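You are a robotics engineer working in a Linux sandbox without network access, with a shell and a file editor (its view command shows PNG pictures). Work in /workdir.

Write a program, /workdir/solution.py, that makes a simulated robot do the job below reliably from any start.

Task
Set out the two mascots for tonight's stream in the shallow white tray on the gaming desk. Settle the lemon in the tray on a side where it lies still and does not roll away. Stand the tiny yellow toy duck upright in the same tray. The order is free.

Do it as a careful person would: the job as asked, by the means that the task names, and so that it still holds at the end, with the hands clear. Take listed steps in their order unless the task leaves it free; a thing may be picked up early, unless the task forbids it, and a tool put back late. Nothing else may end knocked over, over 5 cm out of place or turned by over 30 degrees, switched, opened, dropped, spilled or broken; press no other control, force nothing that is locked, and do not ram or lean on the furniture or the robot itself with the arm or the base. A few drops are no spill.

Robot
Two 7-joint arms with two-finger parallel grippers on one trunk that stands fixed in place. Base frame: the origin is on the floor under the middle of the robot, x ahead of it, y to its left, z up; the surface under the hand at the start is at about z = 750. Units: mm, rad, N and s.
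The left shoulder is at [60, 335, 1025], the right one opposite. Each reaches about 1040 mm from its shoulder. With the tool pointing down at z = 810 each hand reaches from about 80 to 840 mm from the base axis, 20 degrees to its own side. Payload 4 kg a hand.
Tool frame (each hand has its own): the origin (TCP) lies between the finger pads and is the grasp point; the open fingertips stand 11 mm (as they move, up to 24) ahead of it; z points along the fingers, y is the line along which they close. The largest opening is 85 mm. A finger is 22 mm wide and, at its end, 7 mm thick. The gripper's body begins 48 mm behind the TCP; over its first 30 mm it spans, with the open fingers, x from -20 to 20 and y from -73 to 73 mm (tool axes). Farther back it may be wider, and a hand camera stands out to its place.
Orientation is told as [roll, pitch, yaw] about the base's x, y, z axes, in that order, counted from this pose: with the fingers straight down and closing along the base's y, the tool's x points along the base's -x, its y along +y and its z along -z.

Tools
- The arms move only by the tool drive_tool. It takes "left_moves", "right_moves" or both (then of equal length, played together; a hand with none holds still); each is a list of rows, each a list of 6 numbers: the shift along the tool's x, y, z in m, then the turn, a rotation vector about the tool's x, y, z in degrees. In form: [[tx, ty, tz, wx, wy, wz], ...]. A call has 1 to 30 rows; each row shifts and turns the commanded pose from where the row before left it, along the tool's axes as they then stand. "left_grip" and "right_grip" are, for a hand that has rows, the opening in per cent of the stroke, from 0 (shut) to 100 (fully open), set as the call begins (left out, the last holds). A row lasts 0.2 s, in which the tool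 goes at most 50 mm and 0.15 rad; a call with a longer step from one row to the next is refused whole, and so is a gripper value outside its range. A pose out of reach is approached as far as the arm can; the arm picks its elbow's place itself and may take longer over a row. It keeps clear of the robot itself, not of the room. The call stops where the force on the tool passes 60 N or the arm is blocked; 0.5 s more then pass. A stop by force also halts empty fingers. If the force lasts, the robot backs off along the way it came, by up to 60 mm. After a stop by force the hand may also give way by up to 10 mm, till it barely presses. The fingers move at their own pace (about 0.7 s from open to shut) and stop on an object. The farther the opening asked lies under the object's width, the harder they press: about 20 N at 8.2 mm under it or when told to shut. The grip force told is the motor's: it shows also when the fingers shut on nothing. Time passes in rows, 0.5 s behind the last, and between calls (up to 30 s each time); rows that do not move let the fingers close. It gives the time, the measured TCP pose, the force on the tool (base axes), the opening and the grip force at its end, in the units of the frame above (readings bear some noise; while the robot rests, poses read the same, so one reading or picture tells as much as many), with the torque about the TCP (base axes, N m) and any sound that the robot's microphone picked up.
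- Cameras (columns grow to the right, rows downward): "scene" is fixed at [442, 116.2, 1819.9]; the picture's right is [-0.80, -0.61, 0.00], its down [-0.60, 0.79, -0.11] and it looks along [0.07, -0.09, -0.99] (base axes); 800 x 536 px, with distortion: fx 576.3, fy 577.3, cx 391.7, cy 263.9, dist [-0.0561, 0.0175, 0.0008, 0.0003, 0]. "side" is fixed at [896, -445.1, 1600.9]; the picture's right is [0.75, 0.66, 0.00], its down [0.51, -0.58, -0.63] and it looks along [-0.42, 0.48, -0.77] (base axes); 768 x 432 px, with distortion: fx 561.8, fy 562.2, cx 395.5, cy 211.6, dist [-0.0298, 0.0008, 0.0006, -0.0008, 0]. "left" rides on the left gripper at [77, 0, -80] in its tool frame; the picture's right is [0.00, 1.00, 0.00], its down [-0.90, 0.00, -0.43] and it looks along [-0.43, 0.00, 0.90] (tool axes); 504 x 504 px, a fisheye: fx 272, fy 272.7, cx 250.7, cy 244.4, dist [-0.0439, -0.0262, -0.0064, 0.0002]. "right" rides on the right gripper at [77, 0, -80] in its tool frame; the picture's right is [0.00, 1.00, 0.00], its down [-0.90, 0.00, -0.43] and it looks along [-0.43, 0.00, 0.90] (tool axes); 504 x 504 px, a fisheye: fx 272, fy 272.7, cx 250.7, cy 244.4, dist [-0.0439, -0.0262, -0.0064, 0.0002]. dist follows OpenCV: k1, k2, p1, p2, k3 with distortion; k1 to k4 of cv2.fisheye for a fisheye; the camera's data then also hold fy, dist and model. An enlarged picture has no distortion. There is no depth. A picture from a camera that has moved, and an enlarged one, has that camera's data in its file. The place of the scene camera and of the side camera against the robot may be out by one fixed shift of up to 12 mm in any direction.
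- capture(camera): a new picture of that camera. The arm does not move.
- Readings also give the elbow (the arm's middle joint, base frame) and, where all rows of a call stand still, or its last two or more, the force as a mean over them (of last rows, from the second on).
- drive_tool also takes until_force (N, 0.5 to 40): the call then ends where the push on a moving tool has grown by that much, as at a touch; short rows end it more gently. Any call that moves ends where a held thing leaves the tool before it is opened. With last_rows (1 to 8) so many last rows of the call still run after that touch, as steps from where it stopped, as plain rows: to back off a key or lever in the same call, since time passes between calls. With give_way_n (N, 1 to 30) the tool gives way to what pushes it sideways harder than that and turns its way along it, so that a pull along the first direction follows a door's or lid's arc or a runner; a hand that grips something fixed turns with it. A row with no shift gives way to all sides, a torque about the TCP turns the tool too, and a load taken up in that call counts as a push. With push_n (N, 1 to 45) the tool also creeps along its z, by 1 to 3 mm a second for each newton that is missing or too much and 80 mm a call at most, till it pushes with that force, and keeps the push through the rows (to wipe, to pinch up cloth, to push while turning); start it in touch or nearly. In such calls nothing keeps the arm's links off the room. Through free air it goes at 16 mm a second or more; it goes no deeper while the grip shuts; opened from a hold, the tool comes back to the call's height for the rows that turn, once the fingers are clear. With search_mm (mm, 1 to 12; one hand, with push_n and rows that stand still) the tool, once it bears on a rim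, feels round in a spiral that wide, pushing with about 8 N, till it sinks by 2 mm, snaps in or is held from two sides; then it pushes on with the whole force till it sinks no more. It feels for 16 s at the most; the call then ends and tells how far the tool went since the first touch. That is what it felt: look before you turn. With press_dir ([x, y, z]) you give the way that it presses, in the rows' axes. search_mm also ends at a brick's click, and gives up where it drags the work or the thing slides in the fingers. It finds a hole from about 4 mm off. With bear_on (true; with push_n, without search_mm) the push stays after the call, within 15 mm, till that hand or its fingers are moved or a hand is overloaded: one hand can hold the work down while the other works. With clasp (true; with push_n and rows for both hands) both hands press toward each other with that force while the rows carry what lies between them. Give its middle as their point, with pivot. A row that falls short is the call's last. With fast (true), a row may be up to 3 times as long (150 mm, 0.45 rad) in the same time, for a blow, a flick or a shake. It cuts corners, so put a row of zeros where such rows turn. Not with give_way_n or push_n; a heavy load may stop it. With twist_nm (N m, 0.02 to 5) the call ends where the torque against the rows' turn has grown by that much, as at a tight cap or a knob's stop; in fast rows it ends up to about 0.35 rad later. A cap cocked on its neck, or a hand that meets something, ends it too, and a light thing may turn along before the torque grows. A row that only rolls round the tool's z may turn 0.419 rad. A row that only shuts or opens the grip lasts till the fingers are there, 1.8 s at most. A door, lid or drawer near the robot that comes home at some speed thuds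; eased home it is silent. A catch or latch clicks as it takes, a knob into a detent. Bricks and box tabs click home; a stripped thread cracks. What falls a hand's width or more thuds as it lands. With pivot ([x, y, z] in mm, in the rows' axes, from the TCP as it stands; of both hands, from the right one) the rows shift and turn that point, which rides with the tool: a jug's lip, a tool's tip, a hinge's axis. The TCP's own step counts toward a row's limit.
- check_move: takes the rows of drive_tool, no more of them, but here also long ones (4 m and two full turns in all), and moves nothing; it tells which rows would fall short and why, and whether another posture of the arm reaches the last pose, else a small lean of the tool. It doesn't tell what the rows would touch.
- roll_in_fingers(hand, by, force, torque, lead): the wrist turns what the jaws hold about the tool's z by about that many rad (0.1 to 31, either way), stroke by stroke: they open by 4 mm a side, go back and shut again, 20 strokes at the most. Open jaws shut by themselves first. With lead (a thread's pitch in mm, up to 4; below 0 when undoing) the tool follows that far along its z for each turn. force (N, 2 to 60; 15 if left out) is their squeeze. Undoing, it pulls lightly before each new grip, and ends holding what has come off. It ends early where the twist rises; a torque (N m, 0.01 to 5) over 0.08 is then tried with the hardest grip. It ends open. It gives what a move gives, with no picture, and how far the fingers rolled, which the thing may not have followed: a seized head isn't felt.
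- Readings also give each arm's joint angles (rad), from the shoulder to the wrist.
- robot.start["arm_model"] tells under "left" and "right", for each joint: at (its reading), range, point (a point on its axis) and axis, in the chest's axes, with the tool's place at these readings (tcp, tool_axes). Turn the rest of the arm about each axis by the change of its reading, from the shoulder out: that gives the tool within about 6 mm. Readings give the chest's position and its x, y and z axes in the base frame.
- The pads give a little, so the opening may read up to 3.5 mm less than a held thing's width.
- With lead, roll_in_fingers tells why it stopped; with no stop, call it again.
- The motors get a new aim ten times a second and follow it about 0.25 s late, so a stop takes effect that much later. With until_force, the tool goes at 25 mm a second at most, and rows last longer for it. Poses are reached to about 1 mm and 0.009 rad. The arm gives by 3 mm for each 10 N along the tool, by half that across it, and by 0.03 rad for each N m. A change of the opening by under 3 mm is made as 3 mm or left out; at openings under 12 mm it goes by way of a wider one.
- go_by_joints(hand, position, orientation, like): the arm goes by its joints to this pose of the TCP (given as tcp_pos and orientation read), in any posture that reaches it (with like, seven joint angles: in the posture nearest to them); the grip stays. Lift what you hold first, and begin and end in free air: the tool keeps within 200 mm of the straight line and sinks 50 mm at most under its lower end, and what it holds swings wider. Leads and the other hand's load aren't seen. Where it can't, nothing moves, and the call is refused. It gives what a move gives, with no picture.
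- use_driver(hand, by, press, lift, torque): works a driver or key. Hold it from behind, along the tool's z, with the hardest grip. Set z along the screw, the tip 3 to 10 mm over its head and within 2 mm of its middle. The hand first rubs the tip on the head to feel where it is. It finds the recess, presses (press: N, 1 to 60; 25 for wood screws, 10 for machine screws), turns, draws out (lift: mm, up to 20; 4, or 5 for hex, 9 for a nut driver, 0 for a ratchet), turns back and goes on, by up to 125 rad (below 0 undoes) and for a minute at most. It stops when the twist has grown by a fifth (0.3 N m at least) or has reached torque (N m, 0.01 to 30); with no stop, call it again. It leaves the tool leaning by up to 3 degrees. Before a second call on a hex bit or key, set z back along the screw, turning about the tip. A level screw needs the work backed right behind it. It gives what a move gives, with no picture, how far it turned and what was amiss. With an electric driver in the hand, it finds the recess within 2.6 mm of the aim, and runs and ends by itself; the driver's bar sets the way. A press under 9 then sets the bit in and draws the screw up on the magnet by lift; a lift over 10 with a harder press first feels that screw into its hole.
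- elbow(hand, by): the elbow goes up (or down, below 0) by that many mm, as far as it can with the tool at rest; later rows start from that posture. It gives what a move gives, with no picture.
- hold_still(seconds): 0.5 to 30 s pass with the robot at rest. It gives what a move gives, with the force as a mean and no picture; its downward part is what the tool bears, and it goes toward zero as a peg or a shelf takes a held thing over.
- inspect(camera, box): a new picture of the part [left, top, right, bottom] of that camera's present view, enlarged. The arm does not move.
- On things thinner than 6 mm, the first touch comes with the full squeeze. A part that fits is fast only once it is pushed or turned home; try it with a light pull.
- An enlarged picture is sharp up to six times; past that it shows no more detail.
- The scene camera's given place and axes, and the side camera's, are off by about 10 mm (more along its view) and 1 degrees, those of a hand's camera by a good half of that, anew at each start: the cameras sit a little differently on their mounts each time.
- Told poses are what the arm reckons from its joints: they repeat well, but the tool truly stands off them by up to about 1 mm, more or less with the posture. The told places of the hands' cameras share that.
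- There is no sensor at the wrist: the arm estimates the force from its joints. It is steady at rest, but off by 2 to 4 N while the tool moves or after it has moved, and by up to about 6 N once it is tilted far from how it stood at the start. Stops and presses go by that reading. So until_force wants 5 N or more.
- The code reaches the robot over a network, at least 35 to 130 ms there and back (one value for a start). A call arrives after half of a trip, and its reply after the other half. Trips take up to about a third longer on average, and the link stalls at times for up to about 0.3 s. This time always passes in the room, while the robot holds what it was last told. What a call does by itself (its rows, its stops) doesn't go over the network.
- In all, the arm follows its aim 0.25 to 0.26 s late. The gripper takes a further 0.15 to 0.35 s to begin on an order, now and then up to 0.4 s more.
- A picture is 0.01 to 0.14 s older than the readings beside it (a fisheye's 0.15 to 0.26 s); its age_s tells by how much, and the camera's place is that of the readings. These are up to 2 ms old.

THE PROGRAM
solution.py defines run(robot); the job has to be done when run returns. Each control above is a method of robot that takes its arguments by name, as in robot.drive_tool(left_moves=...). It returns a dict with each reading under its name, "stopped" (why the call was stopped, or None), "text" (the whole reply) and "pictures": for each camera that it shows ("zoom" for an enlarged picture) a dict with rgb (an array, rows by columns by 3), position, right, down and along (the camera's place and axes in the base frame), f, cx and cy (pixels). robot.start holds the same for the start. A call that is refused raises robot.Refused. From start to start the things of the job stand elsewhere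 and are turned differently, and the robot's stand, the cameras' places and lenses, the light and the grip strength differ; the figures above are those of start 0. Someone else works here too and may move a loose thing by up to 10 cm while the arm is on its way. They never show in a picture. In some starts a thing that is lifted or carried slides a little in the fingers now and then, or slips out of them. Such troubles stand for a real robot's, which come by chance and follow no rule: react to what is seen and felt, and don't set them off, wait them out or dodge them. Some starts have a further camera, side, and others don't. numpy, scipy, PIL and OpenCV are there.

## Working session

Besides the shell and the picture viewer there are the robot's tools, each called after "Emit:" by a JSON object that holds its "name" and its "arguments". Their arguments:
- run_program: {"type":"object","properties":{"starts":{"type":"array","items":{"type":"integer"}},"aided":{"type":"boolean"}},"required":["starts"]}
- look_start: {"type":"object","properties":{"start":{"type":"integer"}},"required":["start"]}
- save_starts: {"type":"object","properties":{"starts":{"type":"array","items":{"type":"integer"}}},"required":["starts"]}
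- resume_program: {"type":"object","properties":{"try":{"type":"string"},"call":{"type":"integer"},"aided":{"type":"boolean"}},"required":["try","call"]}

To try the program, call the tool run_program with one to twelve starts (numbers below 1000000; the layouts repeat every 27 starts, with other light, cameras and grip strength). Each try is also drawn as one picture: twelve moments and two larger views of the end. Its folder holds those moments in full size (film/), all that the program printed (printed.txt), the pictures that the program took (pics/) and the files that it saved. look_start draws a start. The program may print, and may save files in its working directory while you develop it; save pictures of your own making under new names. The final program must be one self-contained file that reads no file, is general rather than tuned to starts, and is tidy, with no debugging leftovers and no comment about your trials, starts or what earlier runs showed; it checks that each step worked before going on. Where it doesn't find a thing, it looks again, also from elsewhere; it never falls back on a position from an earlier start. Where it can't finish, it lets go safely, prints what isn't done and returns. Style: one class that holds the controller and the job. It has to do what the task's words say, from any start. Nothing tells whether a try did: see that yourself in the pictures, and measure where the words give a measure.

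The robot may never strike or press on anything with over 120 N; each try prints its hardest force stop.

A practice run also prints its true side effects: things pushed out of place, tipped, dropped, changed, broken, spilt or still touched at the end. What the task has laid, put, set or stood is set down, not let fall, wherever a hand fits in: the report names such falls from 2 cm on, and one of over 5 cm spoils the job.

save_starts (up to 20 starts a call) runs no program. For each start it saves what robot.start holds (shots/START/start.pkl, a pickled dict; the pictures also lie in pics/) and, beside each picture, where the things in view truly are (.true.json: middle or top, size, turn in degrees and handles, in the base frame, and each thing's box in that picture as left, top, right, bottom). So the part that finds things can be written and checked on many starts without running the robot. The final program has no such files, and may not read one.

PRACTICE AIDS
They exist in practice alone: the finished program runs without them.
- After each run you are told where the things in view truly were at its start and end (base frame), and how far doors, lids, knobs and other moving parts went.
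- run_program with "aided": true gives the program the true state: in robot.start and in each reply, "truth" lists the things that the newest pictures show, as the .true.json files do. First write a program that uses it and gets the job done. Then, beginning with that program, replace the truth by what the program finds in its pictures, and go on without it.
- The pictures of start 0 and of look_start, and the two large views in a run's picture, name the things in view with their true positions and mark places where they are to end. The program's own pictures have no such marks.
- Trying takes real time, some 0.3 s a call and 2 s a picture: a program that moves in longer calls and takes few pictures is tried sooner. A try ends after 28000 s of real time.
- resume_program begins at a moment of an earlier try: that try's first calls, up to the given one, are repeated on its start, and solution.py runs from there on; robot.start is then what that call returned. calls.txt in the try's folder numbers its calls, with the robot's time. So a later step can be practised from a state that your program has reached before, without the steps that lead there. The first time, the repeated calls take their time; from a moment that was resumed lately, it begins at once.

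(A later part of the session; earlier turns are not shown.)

```bash
cd /workdir; cat parts/b_see.py
```

```text
def fit_edges(picture, lines_at, start, reaches):
    """Fit lines of the room, drawn with their bright side on the left, to a picture's edges.

    Gives the parameters of lines_at and, for each line, the share of it that lies on an edge.
    """
    grey = cv2.GaussianBlur(picture["rgb"][..., 1].astype(np.float32), (0, 0), 0.7)
    spread = np.linspace(0.12, 0.88, 16)[:, None]

    def pixels_at(values):
        lines = lines_at(values)
        return project(picture, lines[:, :1] + spread * (lines[:, 1:] - lines[:, :1]))

    values = np.array(start, float)
    for reach in reaches:
        pixels = pixels_at(values)
        normals = unit(np.gradient(pixels, axis=1))[..., ::-1] * (1, -1)
        offsets = np.arange(-reach, reach + 0.1, 0.25)
        probes = pixels[:, :, None] + offsets[:, None] * normals[:, :, None]
        profile = map_coordinates(grey, [probes[..., 1], probes[..., 0]], order=1, cval=np.nan)
        rise = np.nan_to_num(profile[..., 8:] - profile[..., :-8])
        seen = rise.max(-1) > 15
        weights = np.maximum(rise - 0.7 * rise.max(-1, keepdims=True), 1e-9)
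        weights *= np.abs(offsets[4:-4] - offsets[4:-4][rise.argmax(-1)][..., None]) < 1.6
        edges = pixels + normals * (weights @ offsets[4:-4] / weights.sum(-1))[..., None]
        fit = least_squares(lambda v: (((pixels_at(v) - edges) * normals).sum(-1) * seen).ravel(),
                            values, loss="soft_l1", f_scale=0.7, max_nfev=30)
        values = fit.x
    return values, (seen & (np.abs(fit.fun.reshape(seen.shape)) < 2.2)).mean(1)


def tray_in(picture):
    """The pose (axes, middle of the floor) of the white tray in a picture, or None."""
    cell = 3.0
    xs, ys = np.arange(50, 750, cell), np.arange(-600, 400, cell)
    grid = np.stack([*np.meshgrid(xs, ys), np.full((len(ys), len(xs)), RIM)], -1)
    top_view = np.log(sample(picture, grid)[..., 1].astype(np.float32) + 30)
    spots = cell * np.stack(np.meshgrid(np.arange(-36, 37), np.arange(-36, 37)), -1)
    best = (0.0, None)
    for yaw in range(-90, 90, 6):
        local = spots @ turn(UP, yaw)[:2, :2]
        beyond = np.abs(local) - TRAY_HALF
        contrasts = []
        for axis, sign in itertools.product((0, 1), (1, -1)):
            side = (sign * local[..., axis] > 0) & (beyond[..., 1 - axis] < -4)
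            inner, outer = (side & (np.abs(beyond[..., axis] - middle) < 7) for middle in (-8, 10))
            contrasts.append(cv2.filter2D(top_view, -1, inner / inner.sum() - outer / outer.sum()))
        score = np.min(contrasts, 0) + 0.3 * np.mean(contrasts, 0)
        if score.max() > best[0]:
            best = (score.max(), np.r_[grid.reshape(-1, 3)[score.argmax()], yaw])
    if best[0] < 0.35:
        return None

    def rim(values):
        corners = np.c_[TRAY_HALF * [(1, 1), (-1, 1), (-1, -1), (1, -1)], np.zeros(4)]
        corners = corners @ turn(UP, values[3]).T + values[:3]
        return np.stack([corners, np.roll(corners, -1, 0)], 1)

    scale = picture["f"] / np.linalg.norm(best[1][:3] - picture["position"])
    (x, y, z, yaw), shares = fit_edges(picture, rim, best[1], (2 + 9 * scale, 2 + 4 * scale, 3))
    if np.sort(shares)[1] < 0.5 or shares.min() < 0.2 or abs(z - RIM) > 25:
        return None
    return turn(UP, (yaw + 90) % 180 - 90), np.array([x, y, FLOOR])


def camera_shift_in(picture, place, axes, width):
    """How far a hand's camera sits off its told place (tool axes), or None.

    The picture shows the hand's dark fingertips against something bright.
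    """
    tip, inner, outer = tip_reach(width) - 1.7, width / 2, width / 2 + 7.1
    path = np.array([(-10.1, inner, tip - 20), (-10.1, inner, tip), (10.1, inner, tip),
                     (10.1, outer, tip), (10.1, outer, tip - 6)])
    lines = np.concatenate([np.stack([p[:-1], p[1:]], 1) for p in (path, path[::-1] * (1, -1, 1))])
    grey = cv2.GaussianBlur(picture["rgb"][..., 1].astype(np.float32), (0, 0), 1)
    strength = np.hypot(cv2.Sobel(grey, -1, 1, 0), cv2.Sobel(grey, -1, 0, 1))
    strength = np.minimum(strength, 300) * (cv2.erode(grey, np.ones((7, 7))) < 90)
    strength = cv2.GaussianBlur(strength, (0, 0), 2)
    points = np.concatenate([lines[:, 0] + f * (lines[:, 1] - lines[:, 0]) for f in np.linspace(0.1, 0.9, 5)])
    shifts = np.array(list(itertools.product(range(-15, 16), repeat=3)), float)
    pixels = project(picture, place + (points - shifts[:, None]) @ axes.T).round().astype(int)
    pixels = pixels.clip(0, np.array(grey.shape[::-1]) - 1)
    start = shifts[strength[pixels[..., 1], pixels[..., 0]].sum(1).argmax()]
    shift, shares = fit_edges(picture, lambda s: place + (lines - s) @ axes.T, start, (6, 4, 3))
    return shift if min(shares[:4].mean(), shares[4:].mean()) > 0.55 else None


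def yellowness(rgb):
    red, green, blue = cv2.split(cv2.GaussianBlur(rgb.astype(np.float32), (0, 0), 0.8))
    return (np.minimum(red, green) - blue) / (np.maximum(red, green) + 15)


def outline(picture, point, radius):
    """Rays round the yellow patch that a picture shows near a point, or None."""
    size = 220
    view = point - picture["position"]
    right = unit(np.cross(picture["down"], view))
    patch_axes = np.array([right, np.cross(unit(view), right)]) * 2 * radius / size
    cells = np.stack(np.meshgrid(np.arange(size), np.arange(size)), -1)
    patch = sample(picture, point + (cells - size / 2) @ patch_axes).astype(np.float32)
    yellow = yellowness(patch)
    near = np.hypot(*(cells - size / 2).T) < 0.35 * size
    peak = np.percentile(yellow[near], 95)
    if peak < 0.25:
        return None
    limit = max(0.3 * peak, (peak + np.percentile(yellow[~near], 60)) / 2)
    mask = cv2.morphologyEx((yellow > limit).astype(np.uint8), cv2.MORPH_OPEN, np.ones((3, 3)))
    mask = cv2.morphologyEx(mask, cv2.MORPH_CLOSE, cv2.getStructuringElement(cv2.MORPH_ELLIPSE, (7, 7)))
    contours = [c for c in cv2.findContours(mask, cv2.RETR_EXTERNAL, cv2.CHAIN_APPROX_NONE)[0]
                if cv2.contourArea(c) > 0.025 * size ** 2]
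    if not contours:
        return None
    border = max(contours, key=lambda c: cv2.pointPolygonTest(c, (size / 2, size / 2), True))[:, 0]
    border = gaussian_filter1d(border.astype(float), 2, axis=0, mode="wrap")
    normals = unit(np.roll(border, -3, 0) - np.roll(border, 3, 0) + 1e-9)[:, ::-1] * (-1, 1)
    offsets = np.arange(-3, 7.1, 0.5)
    probes = (border[:, None] + offsets[:, None] * normals[:, None]).astype(np.float32)
    colours = cv2.remap(cv2.GaussianBlur(patch, (0, 0), 0.8), probes[..., 0], probes[..., 1], cv2.INTER_LINEAR)
    change = np.linalg.norm(np.gradient(colours, axis=1), axis=-1) * np.exp(-(offsets / 7) ** 2)
    weights = np.maximum(change - 0.7 * change.max(1, keepdims=True), 1e-9)
    border += normals * (weights @ offsets / weights.sum(1))[:, None]
    return unit(view + (border[np.linspace(0, len(border) - 1, 90).astype(int)] - size / 2) @ patch_axes)


def gaps(shape, axes, place, eye, directions):
    """By how much rays pass outside (or, below zero, inside) a union of ellipsoids."""
    middles, radii = shape[:, None, :3], shape[:, None, 3:]
    start, along = ((eye - place) @ axes - middles) / radii, unit(directions @ axes / radii)
    nearest = start - along * (start * along).sum(-1, keepdims=True)
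    distance = np.linalg.norm(nearest, axis=-1)
    return ((distance - 1) * distance / (np.linalg.norm(nearest / radii, axis=-1) + 1e-9)).min(0)


def extent(thing, axes, direction):
    """How far a mascot reaches from its middle in a direction."""
    local = direction @ axes
    return (thing["shape"][:, :3] @ local + np.linalg.norm(thing["shape"][:, 3:] * local, axis=1)).max()


def resting_turns(thing):
    """Axes in which a mascot may rest, to start a fit from."""
    upright = [turn(UP, yaw) for yaw in range(0, 360, 60)]
    if thing is LEMON:
        return upright
    return upright + [turn(UP, yaw) @ turn((0, 1, 0), 92) @ turn(UP, roll)
                      for yaw in range(0, 360, 45) for roll in range(0, 360, 90)]


def fit_pose(thing, eye, directions, turns, tilt_weight):
    """The pose (axes, middle) in which a mascot shows these outline rays, or None.

    Each fit starts from one of the turns and is held near its tilt with the given weight.
    """
    view = unit(directions.mean(0))
    solid_angle = abs(np.cross(directions - view, np.roll(directions, 1, 0) - view).sum(0) @ view) / 2
    distance = np.sqrt(thing["area"] / solid_angle)
    freedom = np.r_[[0.3 * distance] * 3, [25] * 3]

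    def pose(values, axes):
        return Rotation.from_rotvec(values[3:] / 20).as_matrix() @ axes, values[:3]

    def misfit(values, first_axes):
        axes, middle = pose(values, first_axes)
        off = gaps(thing["shape"], axes, middle, eye, directions) / thing["slack"]
        off *= distance / np.linalg.norm(middle - eye)
        standing = abs(first_axes[2, 2])
        return np.r_[0.5 * np.sign(off) * np.sqrt(np.log1p(4 * off ** 2)),
                     tilt_weight * (axes[2] - first_axes[2]) * (standing, standing, 1)]

    fits = []
    for axes in turns:
        start = np.r_[eye + view * distance - axes @ thing["shape"][:, :3].mean(0) / 2, 0, 0, 0]
        fit = least_squares(misfit, start, args=(axes,), method="dogbox", max_nfev=25, ftol=1e-3,
                            bounds=(start - freedom, start + freedom))
        fits.append((fit.cost, np.mean(np.abs(fit.fun) < 0.63), pose(fit.x, axes)))
    _, share, (axes, middle) = min(fits, key=lambda fit: fit[0])
    height = np.clip(middle[2], *thing["heights"])
    stretch = (height - eye[2]) / (middle[2] - eye[2])
    if share < 0.72 or abs(stretch - 1) > 0.06 + 10 / distance:
        return None
    return axes, eye + stretch * (middle - eye)


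def yellow_spots(picture, thing):
    """Places at which yellow patches of a picture could be this mascot, going by their size."""
    yellow = yellowness(picture["rgb"])
    eye = picture["position"]
    spots = []
    for limit in (0.42, 0.3, 0.16):
        _, _, boxes, middles = cv2.connectedComponentsWithStats((yellow > limit).astype(np.uint8))
        for (_, _, width, height, area), pixel in zip(boxes[1:], middles[1:]):
            if area < 25 or area < 0.35 * width * height or max(width, height) > 2.6 * min(width, height):
                continue
            view, across, down = rays(picture, pixel + [(0, 0), (1, 0), (0, 1)])
            scale = 1 / np.sqrt(area * np.linalg.norm(np.cross(across - view, down - view)))
            if view[2] > -0.1:
                continue
            distance = scale * np.sqrt(thing["area"])
            fitting = np.clip(distance, *np.sort((thing["heights"] - eye[2]) / view[2]))
            as_lemon = scale * np.sqrt(LEMON["area"]) * view[2] / (LEMON["heights"][0] - eye[2])
            if not 0.65 * fitting < distance < 1.5 * fitting:
                continue
            if thing is DUCK and view[2] < -0.6 and 0.75 < as_lemon < 1.4:
                continue
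            spot = eye + view * fitting
            if all(np.linalg.norm(np.cross(other - eye, view)) > thing["look"] / 2 for other in spots):
                spots.append(spot)
    return spots
```

```bash
cd /workdir; cat parts/c_motion.py
```

```text
class MascotSetter:
    """Finds the tray, the duck and the lemon in the pictures and sets the two out."""

    def __init__(self, robot):
        self.robot = robot
        self.state = dict(robot.start)
        self.fixed_cameras = [c for c in ("scene", "side") if c in robot.start["pictures"]]
        self.camera_shift = {}
        self.tray = self.desk = None

    # ---- arms

    def call(self, control, **arguments):
        reply = getattr(self.robot, control)(**arguments)
        self.state.update(reply)
        return reply

    def pose(self, hand):
        turned = Rotation.from_euler("xyz", self.state[hand + "_orientation"]).as_matrix()
        return np.array(self.state[hand + "_tcp_pos"], float), turned @ aim(0)

    def width(self, hand):
        return self.state[hand + "_width"]

    def is_at(self, hand, place, axes):
        now, now_axes = self.pose(hand)
        return np.linalg.norm(now - place) < 4 and angle_between(now_axes, axes) < 2

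    def chain(self, hand, angles):
        """The tool's pose and each joint's point and axis at these joint angles."""
        start = self.robot.start
        model = start["arm_model"][hand]
        axes, shift = np.array(start["chest axes"]).T, np.array(start["chest position"])
        steps = Rotation.from_rotvec(unit(np.array(model["axis"])) * (angles - model["at"])[:, None])
        points, hinges = [], []
        for point, hinge, step in zip(model["point"], model["axis"], steps.as_matrix()):
            points.append(axes @ point + shift)
            hinges.append(axes @ hinge)
            axes = axes @ step
            shift = points[-1] - axes @ point
        return (axes @ model["tcp"] + shift, axes @ np.array(model["tool_axes"]).T,
                np.array(points), np.array(hinges))

    def posture(self, hand, place, axes):
        """Joint angles clear of their limits that reach a pose with the elbow up and out, or None."""
        model = self.robot.start["arm_model"][hand]
        low, high = np.array(model["range"]).T
        tcp, tool, points, _ = self.chain(hand, np.array(model["at"]))
        reach = place + axes @ tool.T @ (points[5] - tcp) - points[1]
        for swivel in SWIVELS[hand]:
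            normal = turn(reach, -swivel) @ unit(np.cross(UP, reach))
            angles = np.array(model["at"], float)
            for _ in range(40):
                tcp, tool, points, hinges = self.chain(hand, angles)
                error = np.r_[(place - tcp) / 300, Rotation.from_matrix(axes @ tool.T).as_rotvec(),
                              normal @ (points[1] - points[3]) / 300]
                if np.abs(error).max() < 2e-3:
                    break
                elbow = np.cross(hinges, points[3] - points) @ normal * (np.arange(7) < 3)
                slopes = np.vstack([np.cross(hinges, tcp - points).T / 300, hinges.T, elbow / 300])
                step = slopes.T @ np.linalg.solve(slopes @ slopes.T + 1e-4 * np.eye(7), error)
                angles += step * min(1, 0.4 / np.abs(step).max())
            else:
                continue
            for joint in (1, 5):
                if angles[joint] < 0:
                    angles[joint] *= -1
                    angles[[joint - 1, joint + 1]] += np.pi
            angles = (angles + np.pi) % (2 * np.pi) - np.pi
            if np.all(np.minimum(angles - low, high - angles) > 0.09):
                return angles
        return None

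    def swing(self, hand, place, axes):
        """Go through free air by the joints, in enough stages to keep near a line; tells whether the hand arrived."""
        goal = self.posture(hand, place, axes)
        if goal is None:
            return False
        start, now = self.pose(hand)[0], np.array(self.state[hand + "_joint angles"])
        strays = np.array([self.chain(hand, now + share * (goal - now))[0] - start - share * (place - start)
                           for share in (0.25, 0.5, 0.75)])
        count = int(np.sqrt(max(-strays[:, 2].min() / 8, np.linalg.norm(strays, axis=1).max() / 40))) + 1
        for stage in range(1, count + 1):
            angles, position = now + (goal - now) * stage / count, start + (place - start) * stage / count
            turned = axes if stage == count else self.chain(hand, angles)[1]
            try:
                self.call("go_by_joints", hand=hand, position=position.tolist(), like=angles.tolist(),
                          orientation=Rotation.from_matrix(turned @ aim(0)).as_euler("xyz").tolist())
            except self.robot.Refused:
                self.move(hand, position, turned, step=20)
            if self.state["stopped"]:
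                return False
        return self.is_at(hand, place, axes)

    def move(self, hand, place, axes=None, step=30.0, touch=None):
        """Go along a straight line, ending at a touch if asked; tells whether the hand arrived."""
        start, start_axes = self.pose(hand)
        axes = start_axes if axes is None else axes
        spin = Rotation.from_matrix(start_axes.T @ axes).as_rotvec()
        count = int(np.ceil(max(np.linalg.norm(place - start) / step, np.linalg.norm(spin) / 0.12, 1)))
        rows = []
        for i in range(count):
            now = start_axes @ Rotation.from_rotvec(spin * i / count).as_matrix()
            rows.append((np.r_[now.T @ (place - start) / 1000, np.degrees(spin)] / count).tolist())
        options = {} if touch is None else {"until_force": touch}
        for first in range(0, count, 30):
            if self.call("drive_tool", **{hand + "_moves": rows[first:first + 30]}, **options)["stopped"]:
                return False
        return self.is_at(hand, place, axes)

    def grip(self, hand, opening):
        self.call("drive_tool", **{hand + "_moves": [[0] * 6], hand + "_grip": min(100.0, 100 * opening / STROKE)})

    def holds(self, hand):
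        return self.width(hand) > 8 and self.state[hand + "_grip_force"] > 3

    def hold_gently(self, hand):
        """Close the fingers on the lemon in steps until they hold it firmly, as a full squeeze would bruise it."""
        for opening in (62, 56.5, 51, 45.5):
            if self.state[hand + "_grip_force"] < 8 and opening < self.width(hand) - 4:
                self.grip(hand, opening)
        return self.holds(hand)

    def rise(self, hand):
        """Draw the hand back and up until it is over everything low on the desk."""
        place, axes = self.pose(hand)
        if place[2] < CRUISE + 45:
            away = UP - 0.6 * axes[:, 2]
            self.move(hand, place + away / away[2] * max(CRUISE - place[2], 45), step=15)

    def travel(self, hand, place, axes):
        """Go to a pose by way of free air; tells whether the hand arrived."""
        if self.is_at(hand, place, axes):
            return True
        if self.posture(hand, place, axes) is None:
            return False
        self.rise(hand)
        above = place + max(CRUISE - place[2], 0) * UP
        return self.swing(hand, above, axes) and (above[2] - place[2] < 1 or self.move(hand, place, axes, touch=8))

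    def rest(self, hand):
        place, heading = RESTS[hand]
        self.travel(hand, place, aim(heading))

    def feel_down(self, hand, place, axes):
        """Lower the hand until it touches, as it should at this place; tells whether it got that far."""
        loaded = self.holds(hand)
        for _ in range(2):
            if self.pose(hand)[0][2] < place[2] + 8 or self.move(hand, place + 6 * UP, axes, step=5, touch=7):
                self.move(hand, place - 8 * UP, axes, step=1, touch=6)
            if self.pose(hand)[0][2] < place[2] + 4.5:
                return True
            if loaded and not self.holds(hand):
                break
        return False

    def let_go(self, hand):
        self.grip(hand, self.width(hand) + 14)
        place, axes = self.pose(hand)
        self.move(hand, place + 45 * unit(UP - 2 * axes[:, 2]), step=8)

    def set_down(self, hand, place, axes):
        """Lower what the hand holds to the ground and let go; tells whether it was held until then."""
        self.feel_down(hand, place, axes)
        held = self.holds(hand)
        self.let_go(hand)
        return held

    def put_down_here(self, hand):
        """Stand what the hand holds on whatever is under it."""
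        if self.holds(hand):
            self.move(hand, np.r_[self.pose(hand)[0][:2], DESK + 15], step=3, touch=7)
            self.let_go(hand)

    # ---- cameras

    def corrected(self, camera, picture):
        picture = dict(picture, position=np.array(picture["position"], float))
        if camera in self.camera_shift:
            picture["position"] += self.pose(camera)[1] @ self.camera_shift[camera]
        return picture

    def look(self, camera):
        return self.corrected(camera, self.call("capture", camera=camera)["pictures"][camera])

    def enlarge(self, camera, picture, point, radius):
        """An enlarged picture of a ball round a point that the picture shows, or None."""
        view = unit(point - picture["position"])
        across = unit(np.cross(view, picture["down"]))
        pixels = project(picture, point + radius * np.array([turn(view, a) @ across for a in range(0, 360, 45)]))
        size = picture["rgb"].shape[1::-1]
        box = np.r_[np.clip(pixels.min(0), 0, size), np.clip(pixels.max(0), 0, size)].round().astype(int)
        if min(box[2:] - box[:2]) < 12:
            return None
        try:
            return self.corrected(camera, self.call("inspect", camera=camera, box=box.tolist())["pictures"]["zoom"])
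        except self.robot.Refused:
            return None
```

```bash
cd /workdir; cat parts/d_job.py
```

```text
    def see(self, camera, thing, near=None, like=None, tilt_weight=9.0):
        """A mascot's pose as a camera shows it now, or None; near and like are its expected place and axes."""
        picture = self.look(camera)
        spots = [s for s in yellow_spots(picture, thing) if 100 < s[0] < 950 and abs(s[1]) < 700]
        if near is not None:
            spots = [near] + sorted(spots, key=lambda spot: np.linalg.norm(spot - near))
        families = [resting_turns(thing)]
        if like is not None:
            families.insert(0, [like @ turn(UP, angle) for angle in (0, 40, -40)])
        for spot in spots[:5]:
            close = self.enlarge(camera, picture, spot, thing["look"])
            directions = None if close is None else outline(close, spot, thing["look"])
            for turns in families if directions is not None else ():
                pose = fit_pose(thing, close["position"], directions, turns, tilt_weight)
                if pose:
                    return pose
        return None

    # ---- the tray

    def in_room(self, local):
        return self.tray[1] + self.tray[0] @ local

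    def in_tray_frame(self, points):
        return (points - self.tray[1]) @ self.tray[0]

    def over_tray(self, point, margin=0):
        return np.all(np.abs(self.in_tray_frame(point)[:2]) < TRAY_HALF - margin)

    def hover(self, hand, point, ahead, height):
        """Hold the hand upright at a height, so far ahead of a point that its camera is over it."""
        return any(self.travel(hand, np.r_[(point + ahead * level(heading))[:2], height], aim(heading))
                   for heading in (0, -45, 45, -90))

    def find_tray(self, hand):
        """Measure the tray from straight above, searching the desk's front where it is not as expected."""
        lookouts = [(340, -150), (340, -50), (400, -230), (280, -150)]
        for lookout in lookouts if self.tray is None else [None] + lookouts:
            if lookout is not None:
                tray = self.hover(hand, np.r_[lookout, 0], 55, DESK + 230) and tray_in(self.look(hand))
                if not tray:
                    continue
                self.tray = tray
            for _ in range(2):
                tray = self.hover(hand, self.tray[1], 55, DESK + 168) and tray_in(self.look(hand))
                if not tray:
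                    break
                moved, self.tray = np.linalg.norm(tray[1] - self.tray[1]), tray
                if moved < 30:
                    return
        raise RuntimeError("the tray is not to be seen")

    def calibrate(self, hand):
        """Learn how the hand's camera sits on its mount, from its fingertips over the white tray."""
        if hand in self.camera_shift:
            return
        for heading in (0, -45, 45, -90, 90):
            axes = aim(heading)
            place = self.in_room((8, 0, 85)) - 48 * level(heading)
            if not self.travel(hand, place, axes):
                continue
            self.grip(hand, 40)
            self.call("hold_still", seconds=0.5)
            place, axes = self.pose(hand)
            close = self.enlarge(hand, self.look(hand), place + 20 * axes[:, 2], 46)
            shift = None if close is None else camera_shift_in(close, place, axes, self.width(hand))
            if shift is not None:
                self.camera_shift[hand] = shift
            self.find_tray(hand)
            if shift is not None:
                return
        raise RuntimeError(f"the {hand} hand's camera does not show its fingertips")

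    def on_desk(self, local):
        return self.desk[1] + self.desk[0] @ local

    def in_desk_frame(self, points):
        return (points - self.desk[1]) @ self.desk[0]

    def ground(self, points, boxes, margin):
        """The heights of desk, tray and these boxes under points, with the things widened by a margin."""
        outside = (np.abs(self.in_tray_frame(points)[..., :2]) - TRAY_HALF).max(-1)
        heights = np.select([outside < -5 - margin / 2, outside < margin / 2], [FLOOR, RIM + 1.5], DESK)
        for x, y, half_x, half_y, yaw, top in boxes:
            local = (self.in_desk_frame(points) - (x, y, 0)) @ turn(UP, yaw)
            inside = np.all(np.abs(local[..., :2]) < (half_x + margin, half_y + margin), -1)
            heights = np.maximum(heights, top * inside)
        return heights

    # ---- finding and nearing a mascot

    def perch_heading(self, point):
        """The hand's heading at the desk's back that keeps the wrist off both loudspeaker and microphone."""
        return np.interp(self.in_desk_frame(point)[1], (430, 490), (34, 44))

    def look_closely(self, hand, thing, point):
        """A mascot's pose from close by, keeping the hand away from the tall things at the desk's back."""
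        along, across, _ = self.in_desk_frame(point)
        if along > 180 or across > 280:
            views = [aim(heading, SLANT) for heading in (self.perch_heading(point), 0)]
            there = any(self.travel(hand, point - 150 * axes[:, 2], axes) for axes in views)
        else:
            there = self.hover(hand, point, 55, point[2] + 138)
        return self.see(hand, thing, point) if there else None

    def locate(self, hand, thing):
        """Search for a mascot with all cameras and from several places, and measure it from close by."""
        for lookout in (None,) + thing["lookouts"]:
            if lookout and not self.travel(hand, self.on_desk(lookout[:3]), aim(*lookout[3:])):
                continue
            for camera in [hand] + self.fixed_cameras:
                rough = self.see(camera, thing)
                pose = rough and self.look_closely(hand, thing, rough[1])
                if pose:
                    return pose
        return None

    def close_in(self, hand, thing, pose, place, axes, opening):
        """Bring the open fingers to a place by a mascot, following it by eye.

        Gives the mascot's newest pose and "there", "blocked" or, if it is not as it was, "changed".
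        """
        offset = place - pose[1]
        first = thing["stops"][0]
        for distance in thing["stops"]:
            goal = pose[1] + offset - distance * axes[:, 2]
            if not (self.travel(hand, goal, axes) if distance == first else self.move(hand, goal, axes, touch=8)):
                return pose, "blocked"
            if distance == first:
                self.grip(hand, opening)
            seen = self.see(hand, thing, pose[1], pose[0])
            if seen is None:
                return (pose, "there") if distance == 0 else (None, "changed")
            if (np.linalg.norm(seen[1] - pose[1]) > 5 + 0.1 * distance
                    or abs(seen[0][:, thing["axis"]] @ pose[0][:, thing["axis"]]) < 0.96):
                return seen, "changed"
            pose = seen
        return pose, "there"

    # ---- the duck

    def duck_grasp(self, pose, axes, shift):
        """The TCP's place and the opening with the fingertips on the ground to both sides of the duck's body.

        shift is how far the duck is off the middle of the fingers, along the tool's x and y.
        """
        duck_axes, middle = pose
        one, other = extent(DUCK, duck_axes, axes[:, 1]), extent(DUCK, duck_axes, -axes[:, 1])
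        opening = one + other + 15
        low_edge = -11 * np.clip(axes[2, 0] / np.sin(np.radians(SLANT)), -1, 1)
        place = middle - axes @ (shift[0] + low_edge, shift[1] + (other - one) / 2, tip_reach(opening))
        seen, known = middle[2] - extent(DUCK, duck_axes, -UP), self.ground(middle, FLAT_TOPS, 0)
        place[2] = (known if abs(known - seen) < 6 else seen) + fingers_depth(axes, opening)
        return place, opening

    def overlap(self, pose, axes, shift, margin):
        """How much higher than in this grasp the hand has to be to clear the things round the duck by a margin."""
        if perched(pose):
            return 0
        place, opening = self.duck_grasp(pose, axes, shift)
        points = place + hand_points(opening) @ axes.T
        around = [box for box in FLAT_TOPS + KEEP_OFF if self.ground(pose[1], [box], 0) < pose[1][2]]
        return max((self.ground(points, around, margin) - points[:, 2]).max().round(), 0)

    def duck_grasps(self, pose):
        """Tool axes and shifts with which the hand can take the duck, the roomiest and surest first."""
        duck_axes, middle = pose
        lying = duck_axes[2, 2] < 0.8
        lengthwise = heading_of(-duck_axes[:, 2] if lying else duck_axes[:, 0])
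        shifts = list(itertools.product((0, 3, -3, 6, -6, 8, -8), (0, 5, -5)))

        def drawback(way):
            axes, shift = way
            along = -axes[:, 0] @ level(lengthwise)
            awkward = (10 * (1 - along ** 2) + 1.5 * abs(shift[0] - 3 * along) + abs(shift[1])
                       + 30 * abs(axes[2, 0]) + 8 * (axes[:, 0] @ level(20) > 0))
            return awkward + 10 * sum(self.overlap(pose, axes, shift, margin) for margin in (4, 1.5, -1))

        def reachable(way):
            place, axes = self.duck_grasp(pose, *way)[0], way[0]
            return all(self.posture("left", place - back * axes[:, 2], axes) is not None for back in (0, 110))

        if perched(pose):
            ways = [(aim(self.perch_heading(middle) + off, SLANT), (0, 0)) for off in (0, -6, 6)]
        else:
            aims = [aim(lengthwise + across) for across in range(0, 360, 18)]
            aims += [aim(heading, 20) for heading in range(-40, 121, 20)]
            ways = sorted((min(((axes, shift) for shift in shifts), key=drawback) for axes in aims), key=drawback)
        if lying and abs(lengthwise - RIGHTING) < 22:
            righting = aim(lengthwise, 90 - SLANT, camera_over=True), (0, 0)
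            if self.over_tray(middle) and self.overlap(pose, *righting, 6) == 0:
                ways.insert(0, righting)
        return list(itertools.islice(filter(reachable, ways), 4))

    def take_duck(self, pose, axes, shift):
        """Grip the duck; gives its newest pose and "held", "blocked" or "changed".

        In a corner of the tray the fingers reach too little of it to lift it, and slide it to the middle instead.
        """
        place, opening = self.duck_grasp(pose, axes, shift)
        lift = self.overlap(pose, axes, shift, 1.5)
        cornered = lift > 5 and self.over_tray(pose[1])
        lift = lift if cornered or lift <= 5 else 0
        pose, outcome = self.close_in("left", DUCK, pose, place + (6 + lift) * UP, axes, opening)
        if outcome != "there":
            return pose, outcome
        place = self.duck_grasp(pose, axes, shift)[0] + lift * UP
        self.move("left", place + 6 * UP, axes, touch=8)
        if lift > 0:
            self.move("left", place, axes, step=1, touch=6)
        elif self.feel_down("left", place, axes):
            self.move("left", self.pose("left")[0] + 1.2 * UP, axes)
        else:
            return pose, "blocked"
        self.grip("left", 0)
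        if not self.holds("left") or self.width("left") > opening - 6:
            self.grip("left", opening)
            return None, "blocked"
        if not cornered:
            return pose, "held"
        self.move("left", self.pose("left")[0] + 28 * unit((self.tray[1] - pose[1]) * (1, 1, 0)), axes, step=4)
        self.let_go("left")
        return None, "changed"

    def duck_goal(self, held):
        """Where the hand sets the duck down: upright in its place or, if it is not held so, lying ready for that.

        held is the duck's pose in the tool's axes. Gives the TCP's place and the tool's axes.
        """
        crown = held[0][:, 2]
        slant, roll = np.degrees([np.arctan2(-crown[0], -crown[2]), np.arcsin(crown[1])])
        stands = -35 < slant < SLANT + 22 and abs(roll) < 30
        if stands:
            choices = [turn(level(heading), np.clip(roll, -15, 15)) @ aim(heading, np.clip(slant, -20, SLANT + 4))
                       for heading in (-30, -40, -20, -52)]
        else:
            choices = [aim(RIGHTING + off - heading_of(aim(0) @ -crown)) for off in (0, 8, -8, 16, -16)]
        for axes in choices:
            place = self.in_room(DUCK_PLACE if stands else (10, 0, 0)) - axes @ held[1]
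            place[2] = FLOOR + max(extent(DUCK, axes @ held[0], -UP) - axes[2] @ held[1],
                                   fingers_depth(axes, self.width("left")))
            if all(self.posture("left", place + lift * UP, axes) is not None for lift in (0, 35)):
                return place, axes
        raise RuntimeError("the left hand cannot reach the tray")

    def bring_duck(self, pose):
        """Carry the gripped duck low to the tray; tells whether it was set down there."""
        start, start_axes = self.pose("left")
        held = start_axes.T @ pose[0], start_axes.T @ (pose[1] - start) * (1, 0, 1)
        place, axes = self.duck_goal(held)
        distance = np.linalg.norm(self.in_desk_frame(start)[:2])
        route = [(self.on_desk(point), start_axes if point[0] > 100 else axes)
                 for point in ROUTE if perched(pose) or np.linalg.norm(point[:2]) < distance - 20]
        self.move("left", start + max(10, DESK + 70 - start[2]) * UP, start_axes, step=10)
        arrived = all(self.holds("left") and self.swing("left", *waypoint)
                      for waypoint in route + [(place + 32 * UP, axes)])
        if arrived:
            now, now_axes = self.pose("left")
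            seen = self.see("left", DUCK, now + now_axes @ held[1], now_axes @ held[0], tilt_weight=3.0)
            if seen and np.linalg.norm(now_axes.T @ (seen[1] - now) - held[1]) < 16:
                place, axes = self.duck_goal((now_axes.T @ seen[0], now_axes.T @ (seen[1] - now)))
            arrived = self.swing("left", place + 20 * UP, axes)
        if arrived and self.holds("left"):
            return self.set_down("left", place, axes)
        self.put_down_here("left")
        return False

    def standing_duck(self, hand):
        """How far along the tray the duck stands upright in it, seen by a hand over the tray, or None."""
        pose = self.see(hand, DUCK, self.in_room(DUCK_PLACE) + 8 * UP)
        if pose is None or pose[0][2, 2] < 0.94:
            return None
        along, _, height = self.in_tray_frame(pose[1])
        return along if self.over_tray(pose[1], 10) and height < 16 else None

    def stand_duck(self):
        """Stand the duck in the tray's near end, wherever and however it is; tells whether it stands there."""
        pose, blocked = None, 0
        for _ in range(ATTEMPTS):
            pose = pose or self.locate("left", DUCK)
            grasps = pose and self.duck_grasps(pose)
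            if not grasps:
                return False
            pose, outcome = self.take_duck(pose, *grasps[blocked % len(grasps)])
            blocked += outcome == "blocked"
            if outcome == "held":
                placed, pose, blocked = self.bring_duck(pose), None, 0
                self.call("hold_still", seconds=1.5)
                self.find_tray("left")
                along = self.standing_duck("left") if placed else None
                if along is not None and along < DUCK_PLACE[0] + 12:
                    return True
        return False

    # ---- the lemon

    def lemon_plans(self, pose, goal):
        """Grips and the poses that lay the lemon at a goal on the same side, along the tray; upright hands first."""
        lengthwise, middle = heading_of(pose[0][:, 0]), pose[1]
        model = self.robot.start["arm_model"]["right"]
        outward = (middle - self.chain("right", np.array(model["at"]))[2][1]) * (1, 1, 0)
        spin = (heading_of(self.tray[0][:, 0]) - lengthwise + 90) % 180 - 90
        spins = [spin] + [spin - 180 * np.sign(spin)] * int(abs(spin) > 25)
        plans = []
        for lean, spin, flip in itertools.product((0, 8, 15, 22), spins, (0, 180)):
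            axes = turn(np.cross(UP, outward), lean) @ aim(lengthwise + flip)
            end_axes = turn(UP, spin) @ axes
            place, end = middle - 7 * axes[:, 2], goal - 7 * end_axes[:, 2]
            postures = [self.posture("right", *p) for p in ((place, axes), (end, end_axes))]
            if all(p is not None for p in postures) and np.abs(postures[0] - postures[1]).max() < 3.6:
                plans.append((place, axes, end, end_axes))
        return plans

    def carry_lemon(self, local_goal):
        """Lay the lemon at a place in the tray's frame; tells whether it was set down there."""
        pose, blocked = None, 0
        for _ in range(10):
            pose = pose or self.locate("right", LEMON)
            plans = pose and self.lemon_plans(pose, self.in_room(local_goal) + 28 * UP)
            if not plans:
                return False
            place, axes, end, end_axes = plans[blocked % len(plans)]
            seen, outcome = self.close_in("right", LEMON, pose, place, axes, 71)
            blocked += outcome == "blocked"
            if outcome != "there":
                pose = seen
                continue
            place, pose = place + seen[1] - pose[1], None
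            self.move("right", place, axes, touch=8)
            above = end + 35 * UP
            if self.hold_gently("right"):
                self.move("right", place + 38 * UP, axes, step=10)
            arrived = self.hold_gently("right") and self.move("right", above, end_axes, step=16)
            if self.hold_gently("right") and (arrived or self.swing("right", above, end_axes)):
                if self.set_down("right", end, end_axes):
                    return True
            self.put_down_here("right")
            self.call("hold_still", seconds=3)
        return False

    def lemon_lies_still(self):
        """Whether the lemon lies at rest on the tray's floor, seen by the right hand over the tray."""
        last = None
        for _ in range(5):
            pose = self.see("right", LEMON, self.in_room(LEMON_PLACE) + 28 * UP if last is None else last)
            if pose is None or not self.over_tray(pose[1], (33, 24)):
                return False
            if last is not None and np.linalg.norm(pose[1] - last) < 1.5:
                return True
            last = pose[1]
            self.call("hold_still", seconds=2)
        return False

    # ---- the job

    def use(self, hand):
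        """Get the other hand out of the way and this one ready to work."""
        self.rest("right" if hand == "left" else "left")
        if self.tray is None:
            self.find_tray(hand)
        self.calibrate(hand)
        self.desk = self.desk or self.tray

    def set_out(self):
        """Stand the duck first, while the hand has room in the tray, then lay the lemon, and check both."""
        duck_done = lemon_done = False
        try:
            self.use("left")
            duck_done = self.stand_duck()
            for _ in range(4):
                self.use("right")
                if not self.carry_lemon(LEMON_PLACE):
                    break
                self.find_tray("right")
                lemon_done = self.lemon_lies_still()
                if duck_done and self.standing_duck("right") is None:
                    duck_done = lemon_done = False
                    self.carry_lemon(LEMON_ASIDE)
                    self.use("left")
                    duck_done = self.stand_duck()
                if lemon_done:
                    break
        except (RuntimeError, self.robot.Refused) as trouble:
            print("Stopped:", trouble)
        finally:
            for hand in ("right", "left"):
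                self.put_down_here(hand)
                self.rest(hand)
        print("The duck stands in the tray." if duck_done else "Not done: standing the duck in the tray.")
        print("The lemon lies still in the tray." if lemon_done else "Not done: settling the lemon in the tray.")


def run(robot):
    MascotSetter(robot).set_out()
```

```bash
cd /workdir; cat parts/dev.py parts/hook.py parts/cfg.py; cat res.sh; ls runs
```

```text
# ---------------- development tail
import pickle, builtins, traceback
np.set_printoptions(precision=1,suppress=True,linewidth=250)
LOG=open('log.txt','w')
def log(*a): builtins.print(*a,file=LOG,flush=True)
class Dev(MascotSetter):
    def __init__(s,robot):
        super().__init__(robot); s.T={t['name']:t for t in robot.start.get('truth') or []}; s.Q=[]; s.n=0; s.zooms=[]; s.d=0
    def call(s,control,**a):
        r=super().call(control,**a); s.n+=1
        for t in r.get('truth') or []: s.T[t['name']]=t
        if control not in('capture','inspect'):
            s.Q.append((s.n,control,np.array(r['left_joint angles']),np.array(r['right_joint angles'])))
        if control in('drive_tool','go_by_joints'):
            h=a.get('hand') or ('left' if 'left_moves' in a else 'right')
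            log('  '*s.d+'.',s.n,control[:2],h[0],'t%.0f'%r['time_s'],np.array(r[h+'_tcp_pos']),'q',np.round(r[h+'_joint angles'],1),'F',np.array(r[h+'_contact_force']),'w',r[h+'_width'],r[h+'_grip_force'],(r['stopped'] or '')[:75])
        return r
    def enlarge(s,camera,picture,point,radius):
        z=super().enlarge(camera,picture,point,radius)
        if z is not None: s.zooms.append(dict(n=s.n,cam=camera,pic=z,point=point,radius=radius,T={k:s.T.get(k) for k in('lemon','toy duck')}))
        return z
    def see(s,camera,thing,*a,**k):
        r=super().see(camera,thing,*a,**k); t=s.T.get('toy duck' if thing is DUCK else 'lemon'); msg='None'
        if r:
            msg='%s yaw %.0f tilt %.0f crown %.0f'%(r[1],heading_of(r[0][:,0]),np.degrees(np.arccos(r[0][2,2])),heading_of(r[0][:,2]))
            if t: msg+=' ERR %s true tilt %s'%(r[1]+(r[0]@[2.2,0,5] if thing is DUCK else 0)-t['centre'],t['tilt'])
        log('  '*s.d+'see',s.n,camera,'duck' if thing is DUCK else 'lemon',msg); return r
    def duck_grasps(s,pose):
        r=super().duck_grasps(pose); log('  '*s.d+'grasps',[('hd %.0f sl %.0f sh %s lift %.0f'%(heading_of(-a[:,0]),np.degrees(np.arccos(min(1,-a[2,2]))),sh,s.overlap(pose,a,sh,1.5))) for a,sh in r[:2]]); return r
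def wrap(name):
    def f(s,*a,**k):
        log('  '*s.d+name,*[x for x in a if isinstance(x,str)]); s.d+=1
        try: r=getattr(super(Dev,s),name)(*a,**k)
        finally: s.d-=1
        out=r[1] if name in('take_duck','close_in') else (s.tray[1],round(heading_of(s.tray[0][:,0]),1)) if name=='find_tray' else s.camera_shift if name=='calibrate' else bool(r) if name=='locate' else r
        log('  '*s.d+name,'=>',out); return r
    setattr(Dev,name,f)
for _n in 'find_tray calibrate locate take_duck bring_duck standing_duck carry_lemon lemon_lies_still feel_down put_down_here'.split(): wrap(_n)
def run(robot):
    d=HOOK(robot) if 'HOOK' in globals() else Dev(robot)
    try: d.set_out()
    except Exception: log(traceback.format_exc()); raise
    finally: pickle.dump(dict(Q=d.Q,zooms=d.zooms,tray=d.tray,start={k:v for k,v in robot.start.items() if k!='pictures'}),open('log.pkl','wb'))

class HOOK(Dev):
    def set_out(s):
        rng=np.random.default_rng(int(abs(s.state['left_tcp_pos'][0]*100))+SEED)
        s.use('left'); log('RESULT first',s.stand_duck(),s.n)
        R=np.array([(384,425,135)]+list(ROUTE)+[(-47,0,58),(-47,0,40)],float)
        for k in range(NDROP):
            for _ in range(4):
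                pose=s.locate('left',DUCK)
                if not pose: break
                pose,out=s.take_duck(pose,*s.duck_grasps(pose)[0])
                if out=='held': break
            else: break
            if not pose: break
            p,a=s.pose('left'); s.move('left',np.r_[p[:2],900],a)
            u=rng.uniform(*URANGE); i=int(u); P=R[i]+(u-i)*(R[i+1]-R[i])+np.r_[rng.normal(0,SIG,2),0]
            axes=aim(34 if P[0]>150 else -30,35); W=s.on_desk(P)
            s.swing('left',s.on_desk((200,160,150)),axes) if P[0]>150 else None
            s.swing('left',np.r_[W[:2],900],axes); s.move('left',W,axes)
            s.grip('left',45); s.grip('left',0); s.call('hold_still',seconds=1.5); s.find_tray('left'); s.look('scene')
            t=s.T['toy duck']; t0=s.state['time_s']; n0=s.n
            log('RESULT drop',k,'at',P,'-> last seen',s.in_desk_frame(np.array(t['centre'])),'tilt',t['tilt'])
            ok=s.stand_duck(); t=s.T['toy duck']
            log('RESULT     ',ok,'calls',n0,s.n,'secs %.0f'%(s.state['time_s']-t0),s.in_tray_frame(np.array(t['centre'])),'tilt',t['tilt'])
            if not ok or np.linalg.norm(s.tray[1]-s.desk[1])>25: break
        s.rest('left')
SEED,NDROP,URANGE,SIG,ATTEMPTS=1,4,(1.6,6.9),10,7
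#!/bin/bash
cd /workdir; date; for d in runs/$1_*; do echo == $d; grep -E 'RESULT|Trace|Error|^grasps|^take_duck =>|^bring_duck =>' $d/log.txt | sed -E "s/^RESULT/\n/; s/^grasps \['([^']*)'.*/<\1>/; s/^take_duck => //; s/^bring_duck => (.).*/B\1/; s/hd //; s/ sh / /; s/, /,/g; s/ +/ /g" | awk '{printf "%s ", $0} /^$/{print ""}'; echo; done; python t15.py runs/$1_*
003_start3
004_start0
005_start0
006_start1
006_start2
006_start4
006_start5
006_start6
006_start7
006_start8
006_start9
007_start4
007_start5
007_start8
008_start23
008_start7
009_start10
009_start13
009_start17
009_start19
009_start22
009_start4
009_start6
009_start8
010_start13
011_start10
012_start13
013_start17
014_start17
015_start13
015_start17
015_start8
016_start13
016_start17
016_start4
016_start8
```

```bash
cd /workdir; ./res.sh 016 2>&1 | cut -c1-400
```

```text
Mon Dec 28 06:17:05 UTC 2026
== runs/016_start13
<34 sl 35 (0,0) lift 0> held BT  
 first True 56 <-0 sl 0 (-3,0) lift 0> held  
 drop 0 at [-18.1 14.7 63. ] -> last seen [ 22. -37.3 7. ] tilt 96 <80 sl 0 (3,0) lift 0> held BF <19 sl 0 (-6,0) lift 0> held BT <50 sl 55 (0,0) lift 0> held BT  
 True calls 89 195 secs 139 [-45.9 -3.1 13. ] tilt 0 <-42 sl 0 (3,0) lift 0> held  
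 drop 1 at [-52.1 -7.6 43.5] -> last seen [-52.2 -11.8 8. ] tilt 105 <1 sl 0 (0,0) lift 0> held BT <50 sl 55 (0,0) lift 0> held BF <92 sl 0 (-6,0) lift 0> held BT <51 sl 55 (0,0) lift 0> held BT  
 True calls 228 376 secs 195 [-49.9 6.4 13. ] tilt 0 <26 sl 0 (3,0) lift 0> held  
 drop 2 at [-33.7 -0.5 44.1] -> last seen [-33.4 14.3 7. ] tilt 107 <-50 sl 0 (3,0) lift 0> held BT <50 sl 55 (0,0) lift 0> held BT  
 True calls 409 488 secs 121 [-53.9 -0.5 13. ] tilt 0 <3 sl 0 (-3,0) lift 0> held  
 drop 3 at [-67. -4.3 44.1] -> last seen [ 796.1 -170.3 -740. ] tilt 0  
 False calls 520 587 secs 34 [ 788.3 -163.2 -740. ] tilt 0 
== runs/016_start17
<34 sl 35 (0,0) lift 0> held BT  
 first True 56 <-27 sl 0 (3,0) lift 0> held  
 drop 0 at [344. 190. 80.9] -> last seen [380. 182.1 26. ] tilt 96 <-20 sl 20 (-3,0) lift 0> held BT <58 sl 55 (0,0) lift 0> held BT  
 True calls 91 179 secs 114 [-46.4 5.4 13. ] tilt 0 <1 sl 0 (3,0) lift 0> held  
 drop 1 at [194.9 151. 77. ] -> last seen [173.9 172.4 26. ] tilt 90 <15 sl 0 (3,0) lift 0> held BT <50 sl 55 (0,0) lift 0> held BT  
 True calls 214 297 secs 122 [-46.8 -0.3 13. ] tilt 0 <-65 sl 0 (3,0) lift 0> held  
 drop 2 at [266.7 146.6 77. ] -> last seen [236.9 172. 26. ] tilt 90 <69 sl 0 (3,0) lift 0> held BT <50 sl 55 (0,0) lift 0> held BT  
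 True calls 332 416 secs 123 [-39.2 -11.5 13. ] tilt 0 <-43 sl 0 (3,0) lift 0> held  
 drop 3 at [168.9 134.2 77. ] -> last seen [168.6 107.4 26. ] tilt 96 <43 sl 0 (3,0) lift 0> held BT <33 sl 55 (0,0) lift 0> held BT  
 True calls 451 538 secs 118 [-46. 4.9 13. ] tilt 0 
== runs/016_start4
<40 sl 35 (0,0) lift 0> held BT  
 first True 57 <4 sl 0 (-3,0) lift 0> held  
 drop 0 at [287.1 168.5 77. ] -> last seen [304.7 133.2 28. ] tilt 96 <-20 sl 20 (3,0) lift 0> held BT <51 sl 55 (0,0) lift 0> held BF <21 sl 0 (3,0) lift 0> held BF <-58 sl 0 (-3,0) lift 0> held BT <51 sl 55 (0,0) lift 0> held BT  
 True calls 91 268 secs 245 [-46.9 -0.8 13. ] tilt 0 <-16 sl 0 (3,0) lift 0> held  
 drop 1 at [68.9 60.9 73.6] -> last seen [ 84.8 106.8 4. ] tilt 90 <-60 sl 0 (3,0) lift 0> held BT <51 sl 55 (0,0) lift 0> held BT  
 True calls 301 383 secs 124 [-46.7 2.5 13. ] tilt 0 <-59 sl 0 (3,0) lift 0> held  
 drop 2 at [-33.4 21.3 58.4] -> last seen [-51.5 -8. 7. ] tilt 96 <-0 sl 0 (3,0) lift 0> held BF <72 sl 0 (3,0) lift 0> held BT <50 sl 55 (0,0) lift 0> held BT  
 True calls 415 526 secs 176 [-48.1 5.6 13. ] tilt 0 <6 sl 0 (3,0) lift 0> held  
 drop 3 at [291.6 188.6 77. ] -> last seen [305. 237.2 4. ] tilt 90 <106 sl 0 (3,0) lift 0> held BT <23 sl 0 (-3,0) lift 0> held BT <50 sl 55 (0,0) lift 0> held BT  
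 True calls 560 680 secs 157 [-45.4 -2.5 13. ] tilt 0 
== runs/016_start8
<34 sl 35 (0,0) lift 0> held BT  
 first True 57 <-2 sl 0 (3,0) lift 0> held  
 drop 0 at [201.3 148.5 77. ] -> last seen [235.2 175.1 26. ] tilt 96 <-2 sl 0 (-3,0) lift 0> held BT <52 sl 55 (0,0) lift 0> held BF <99 sl 0 (-3,0) lift 0> held BT  
 True calls 91 197 secs 141 [-49.4 1.8 13. ] tilt 0 <4 sl 0 (-3,0) lift 0> held  
 drop 1 at [191.3 147.2 77. ] -> last seen [26.3 77.8 4. ] tilt 96 <83 sl 0 (0,0) lift 0> held BT <53 sl 55 (0,0) lift 0> held BT  
 True calls 230 311 secs 111 [-48.6 9.7 13. ] tilt 0 <17 sl 0 (3,0) lift 0> held  
 drop 2 at [192.7 158. 77. ] -> last seen [230.2 192.1 26. ] tilt 96 <36 sl 0 (-3,0) lift 0> held BT <51 sl 55 (0,0) lift 0> held BT <-17 sl 0 (-3,0) lift 0> held BT <51 sl 55 (0,0) lift 0> held BF <-68 sl 0 (3,0) lift 0> held BT <52 sl 55 (0,0) lift 0> held BT  
 True calls 345 573 secs 313 [-44. -3.1 13. ] tilt 0 <107 sl 0 (-3,0) lift 0> held  
 drop 3 at [369.9 339. 128.2] -> last seen [357. 307.2 4. ] tilt 96 <-33 sl 0 (3,0) lift 0> held BF  
 False calls 607 723 secs 131 [329.2 332.6 5. ] tilt 122 
016_start13 sag (10, 485) lid 30@38 speaker 43@37 mixer 32@38 laptop 24@466 pad 42@40
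016_start17 sag (12, 520) lid 11@115 speaker 30@36 mixer 28@39 laptop -6@353 pad 28@239
016_start4 sag (14, 508) mic 34@33 cable 42@29 lid 26@39 speaker 31@37 mixer 23@577 laptop -3@112 pad 25@321
016_start8 sag (11, 538) mic 36@630 lid 16@615 speaker 30@36 mixer 7@624 laptop -6@365 pad 36@116
```

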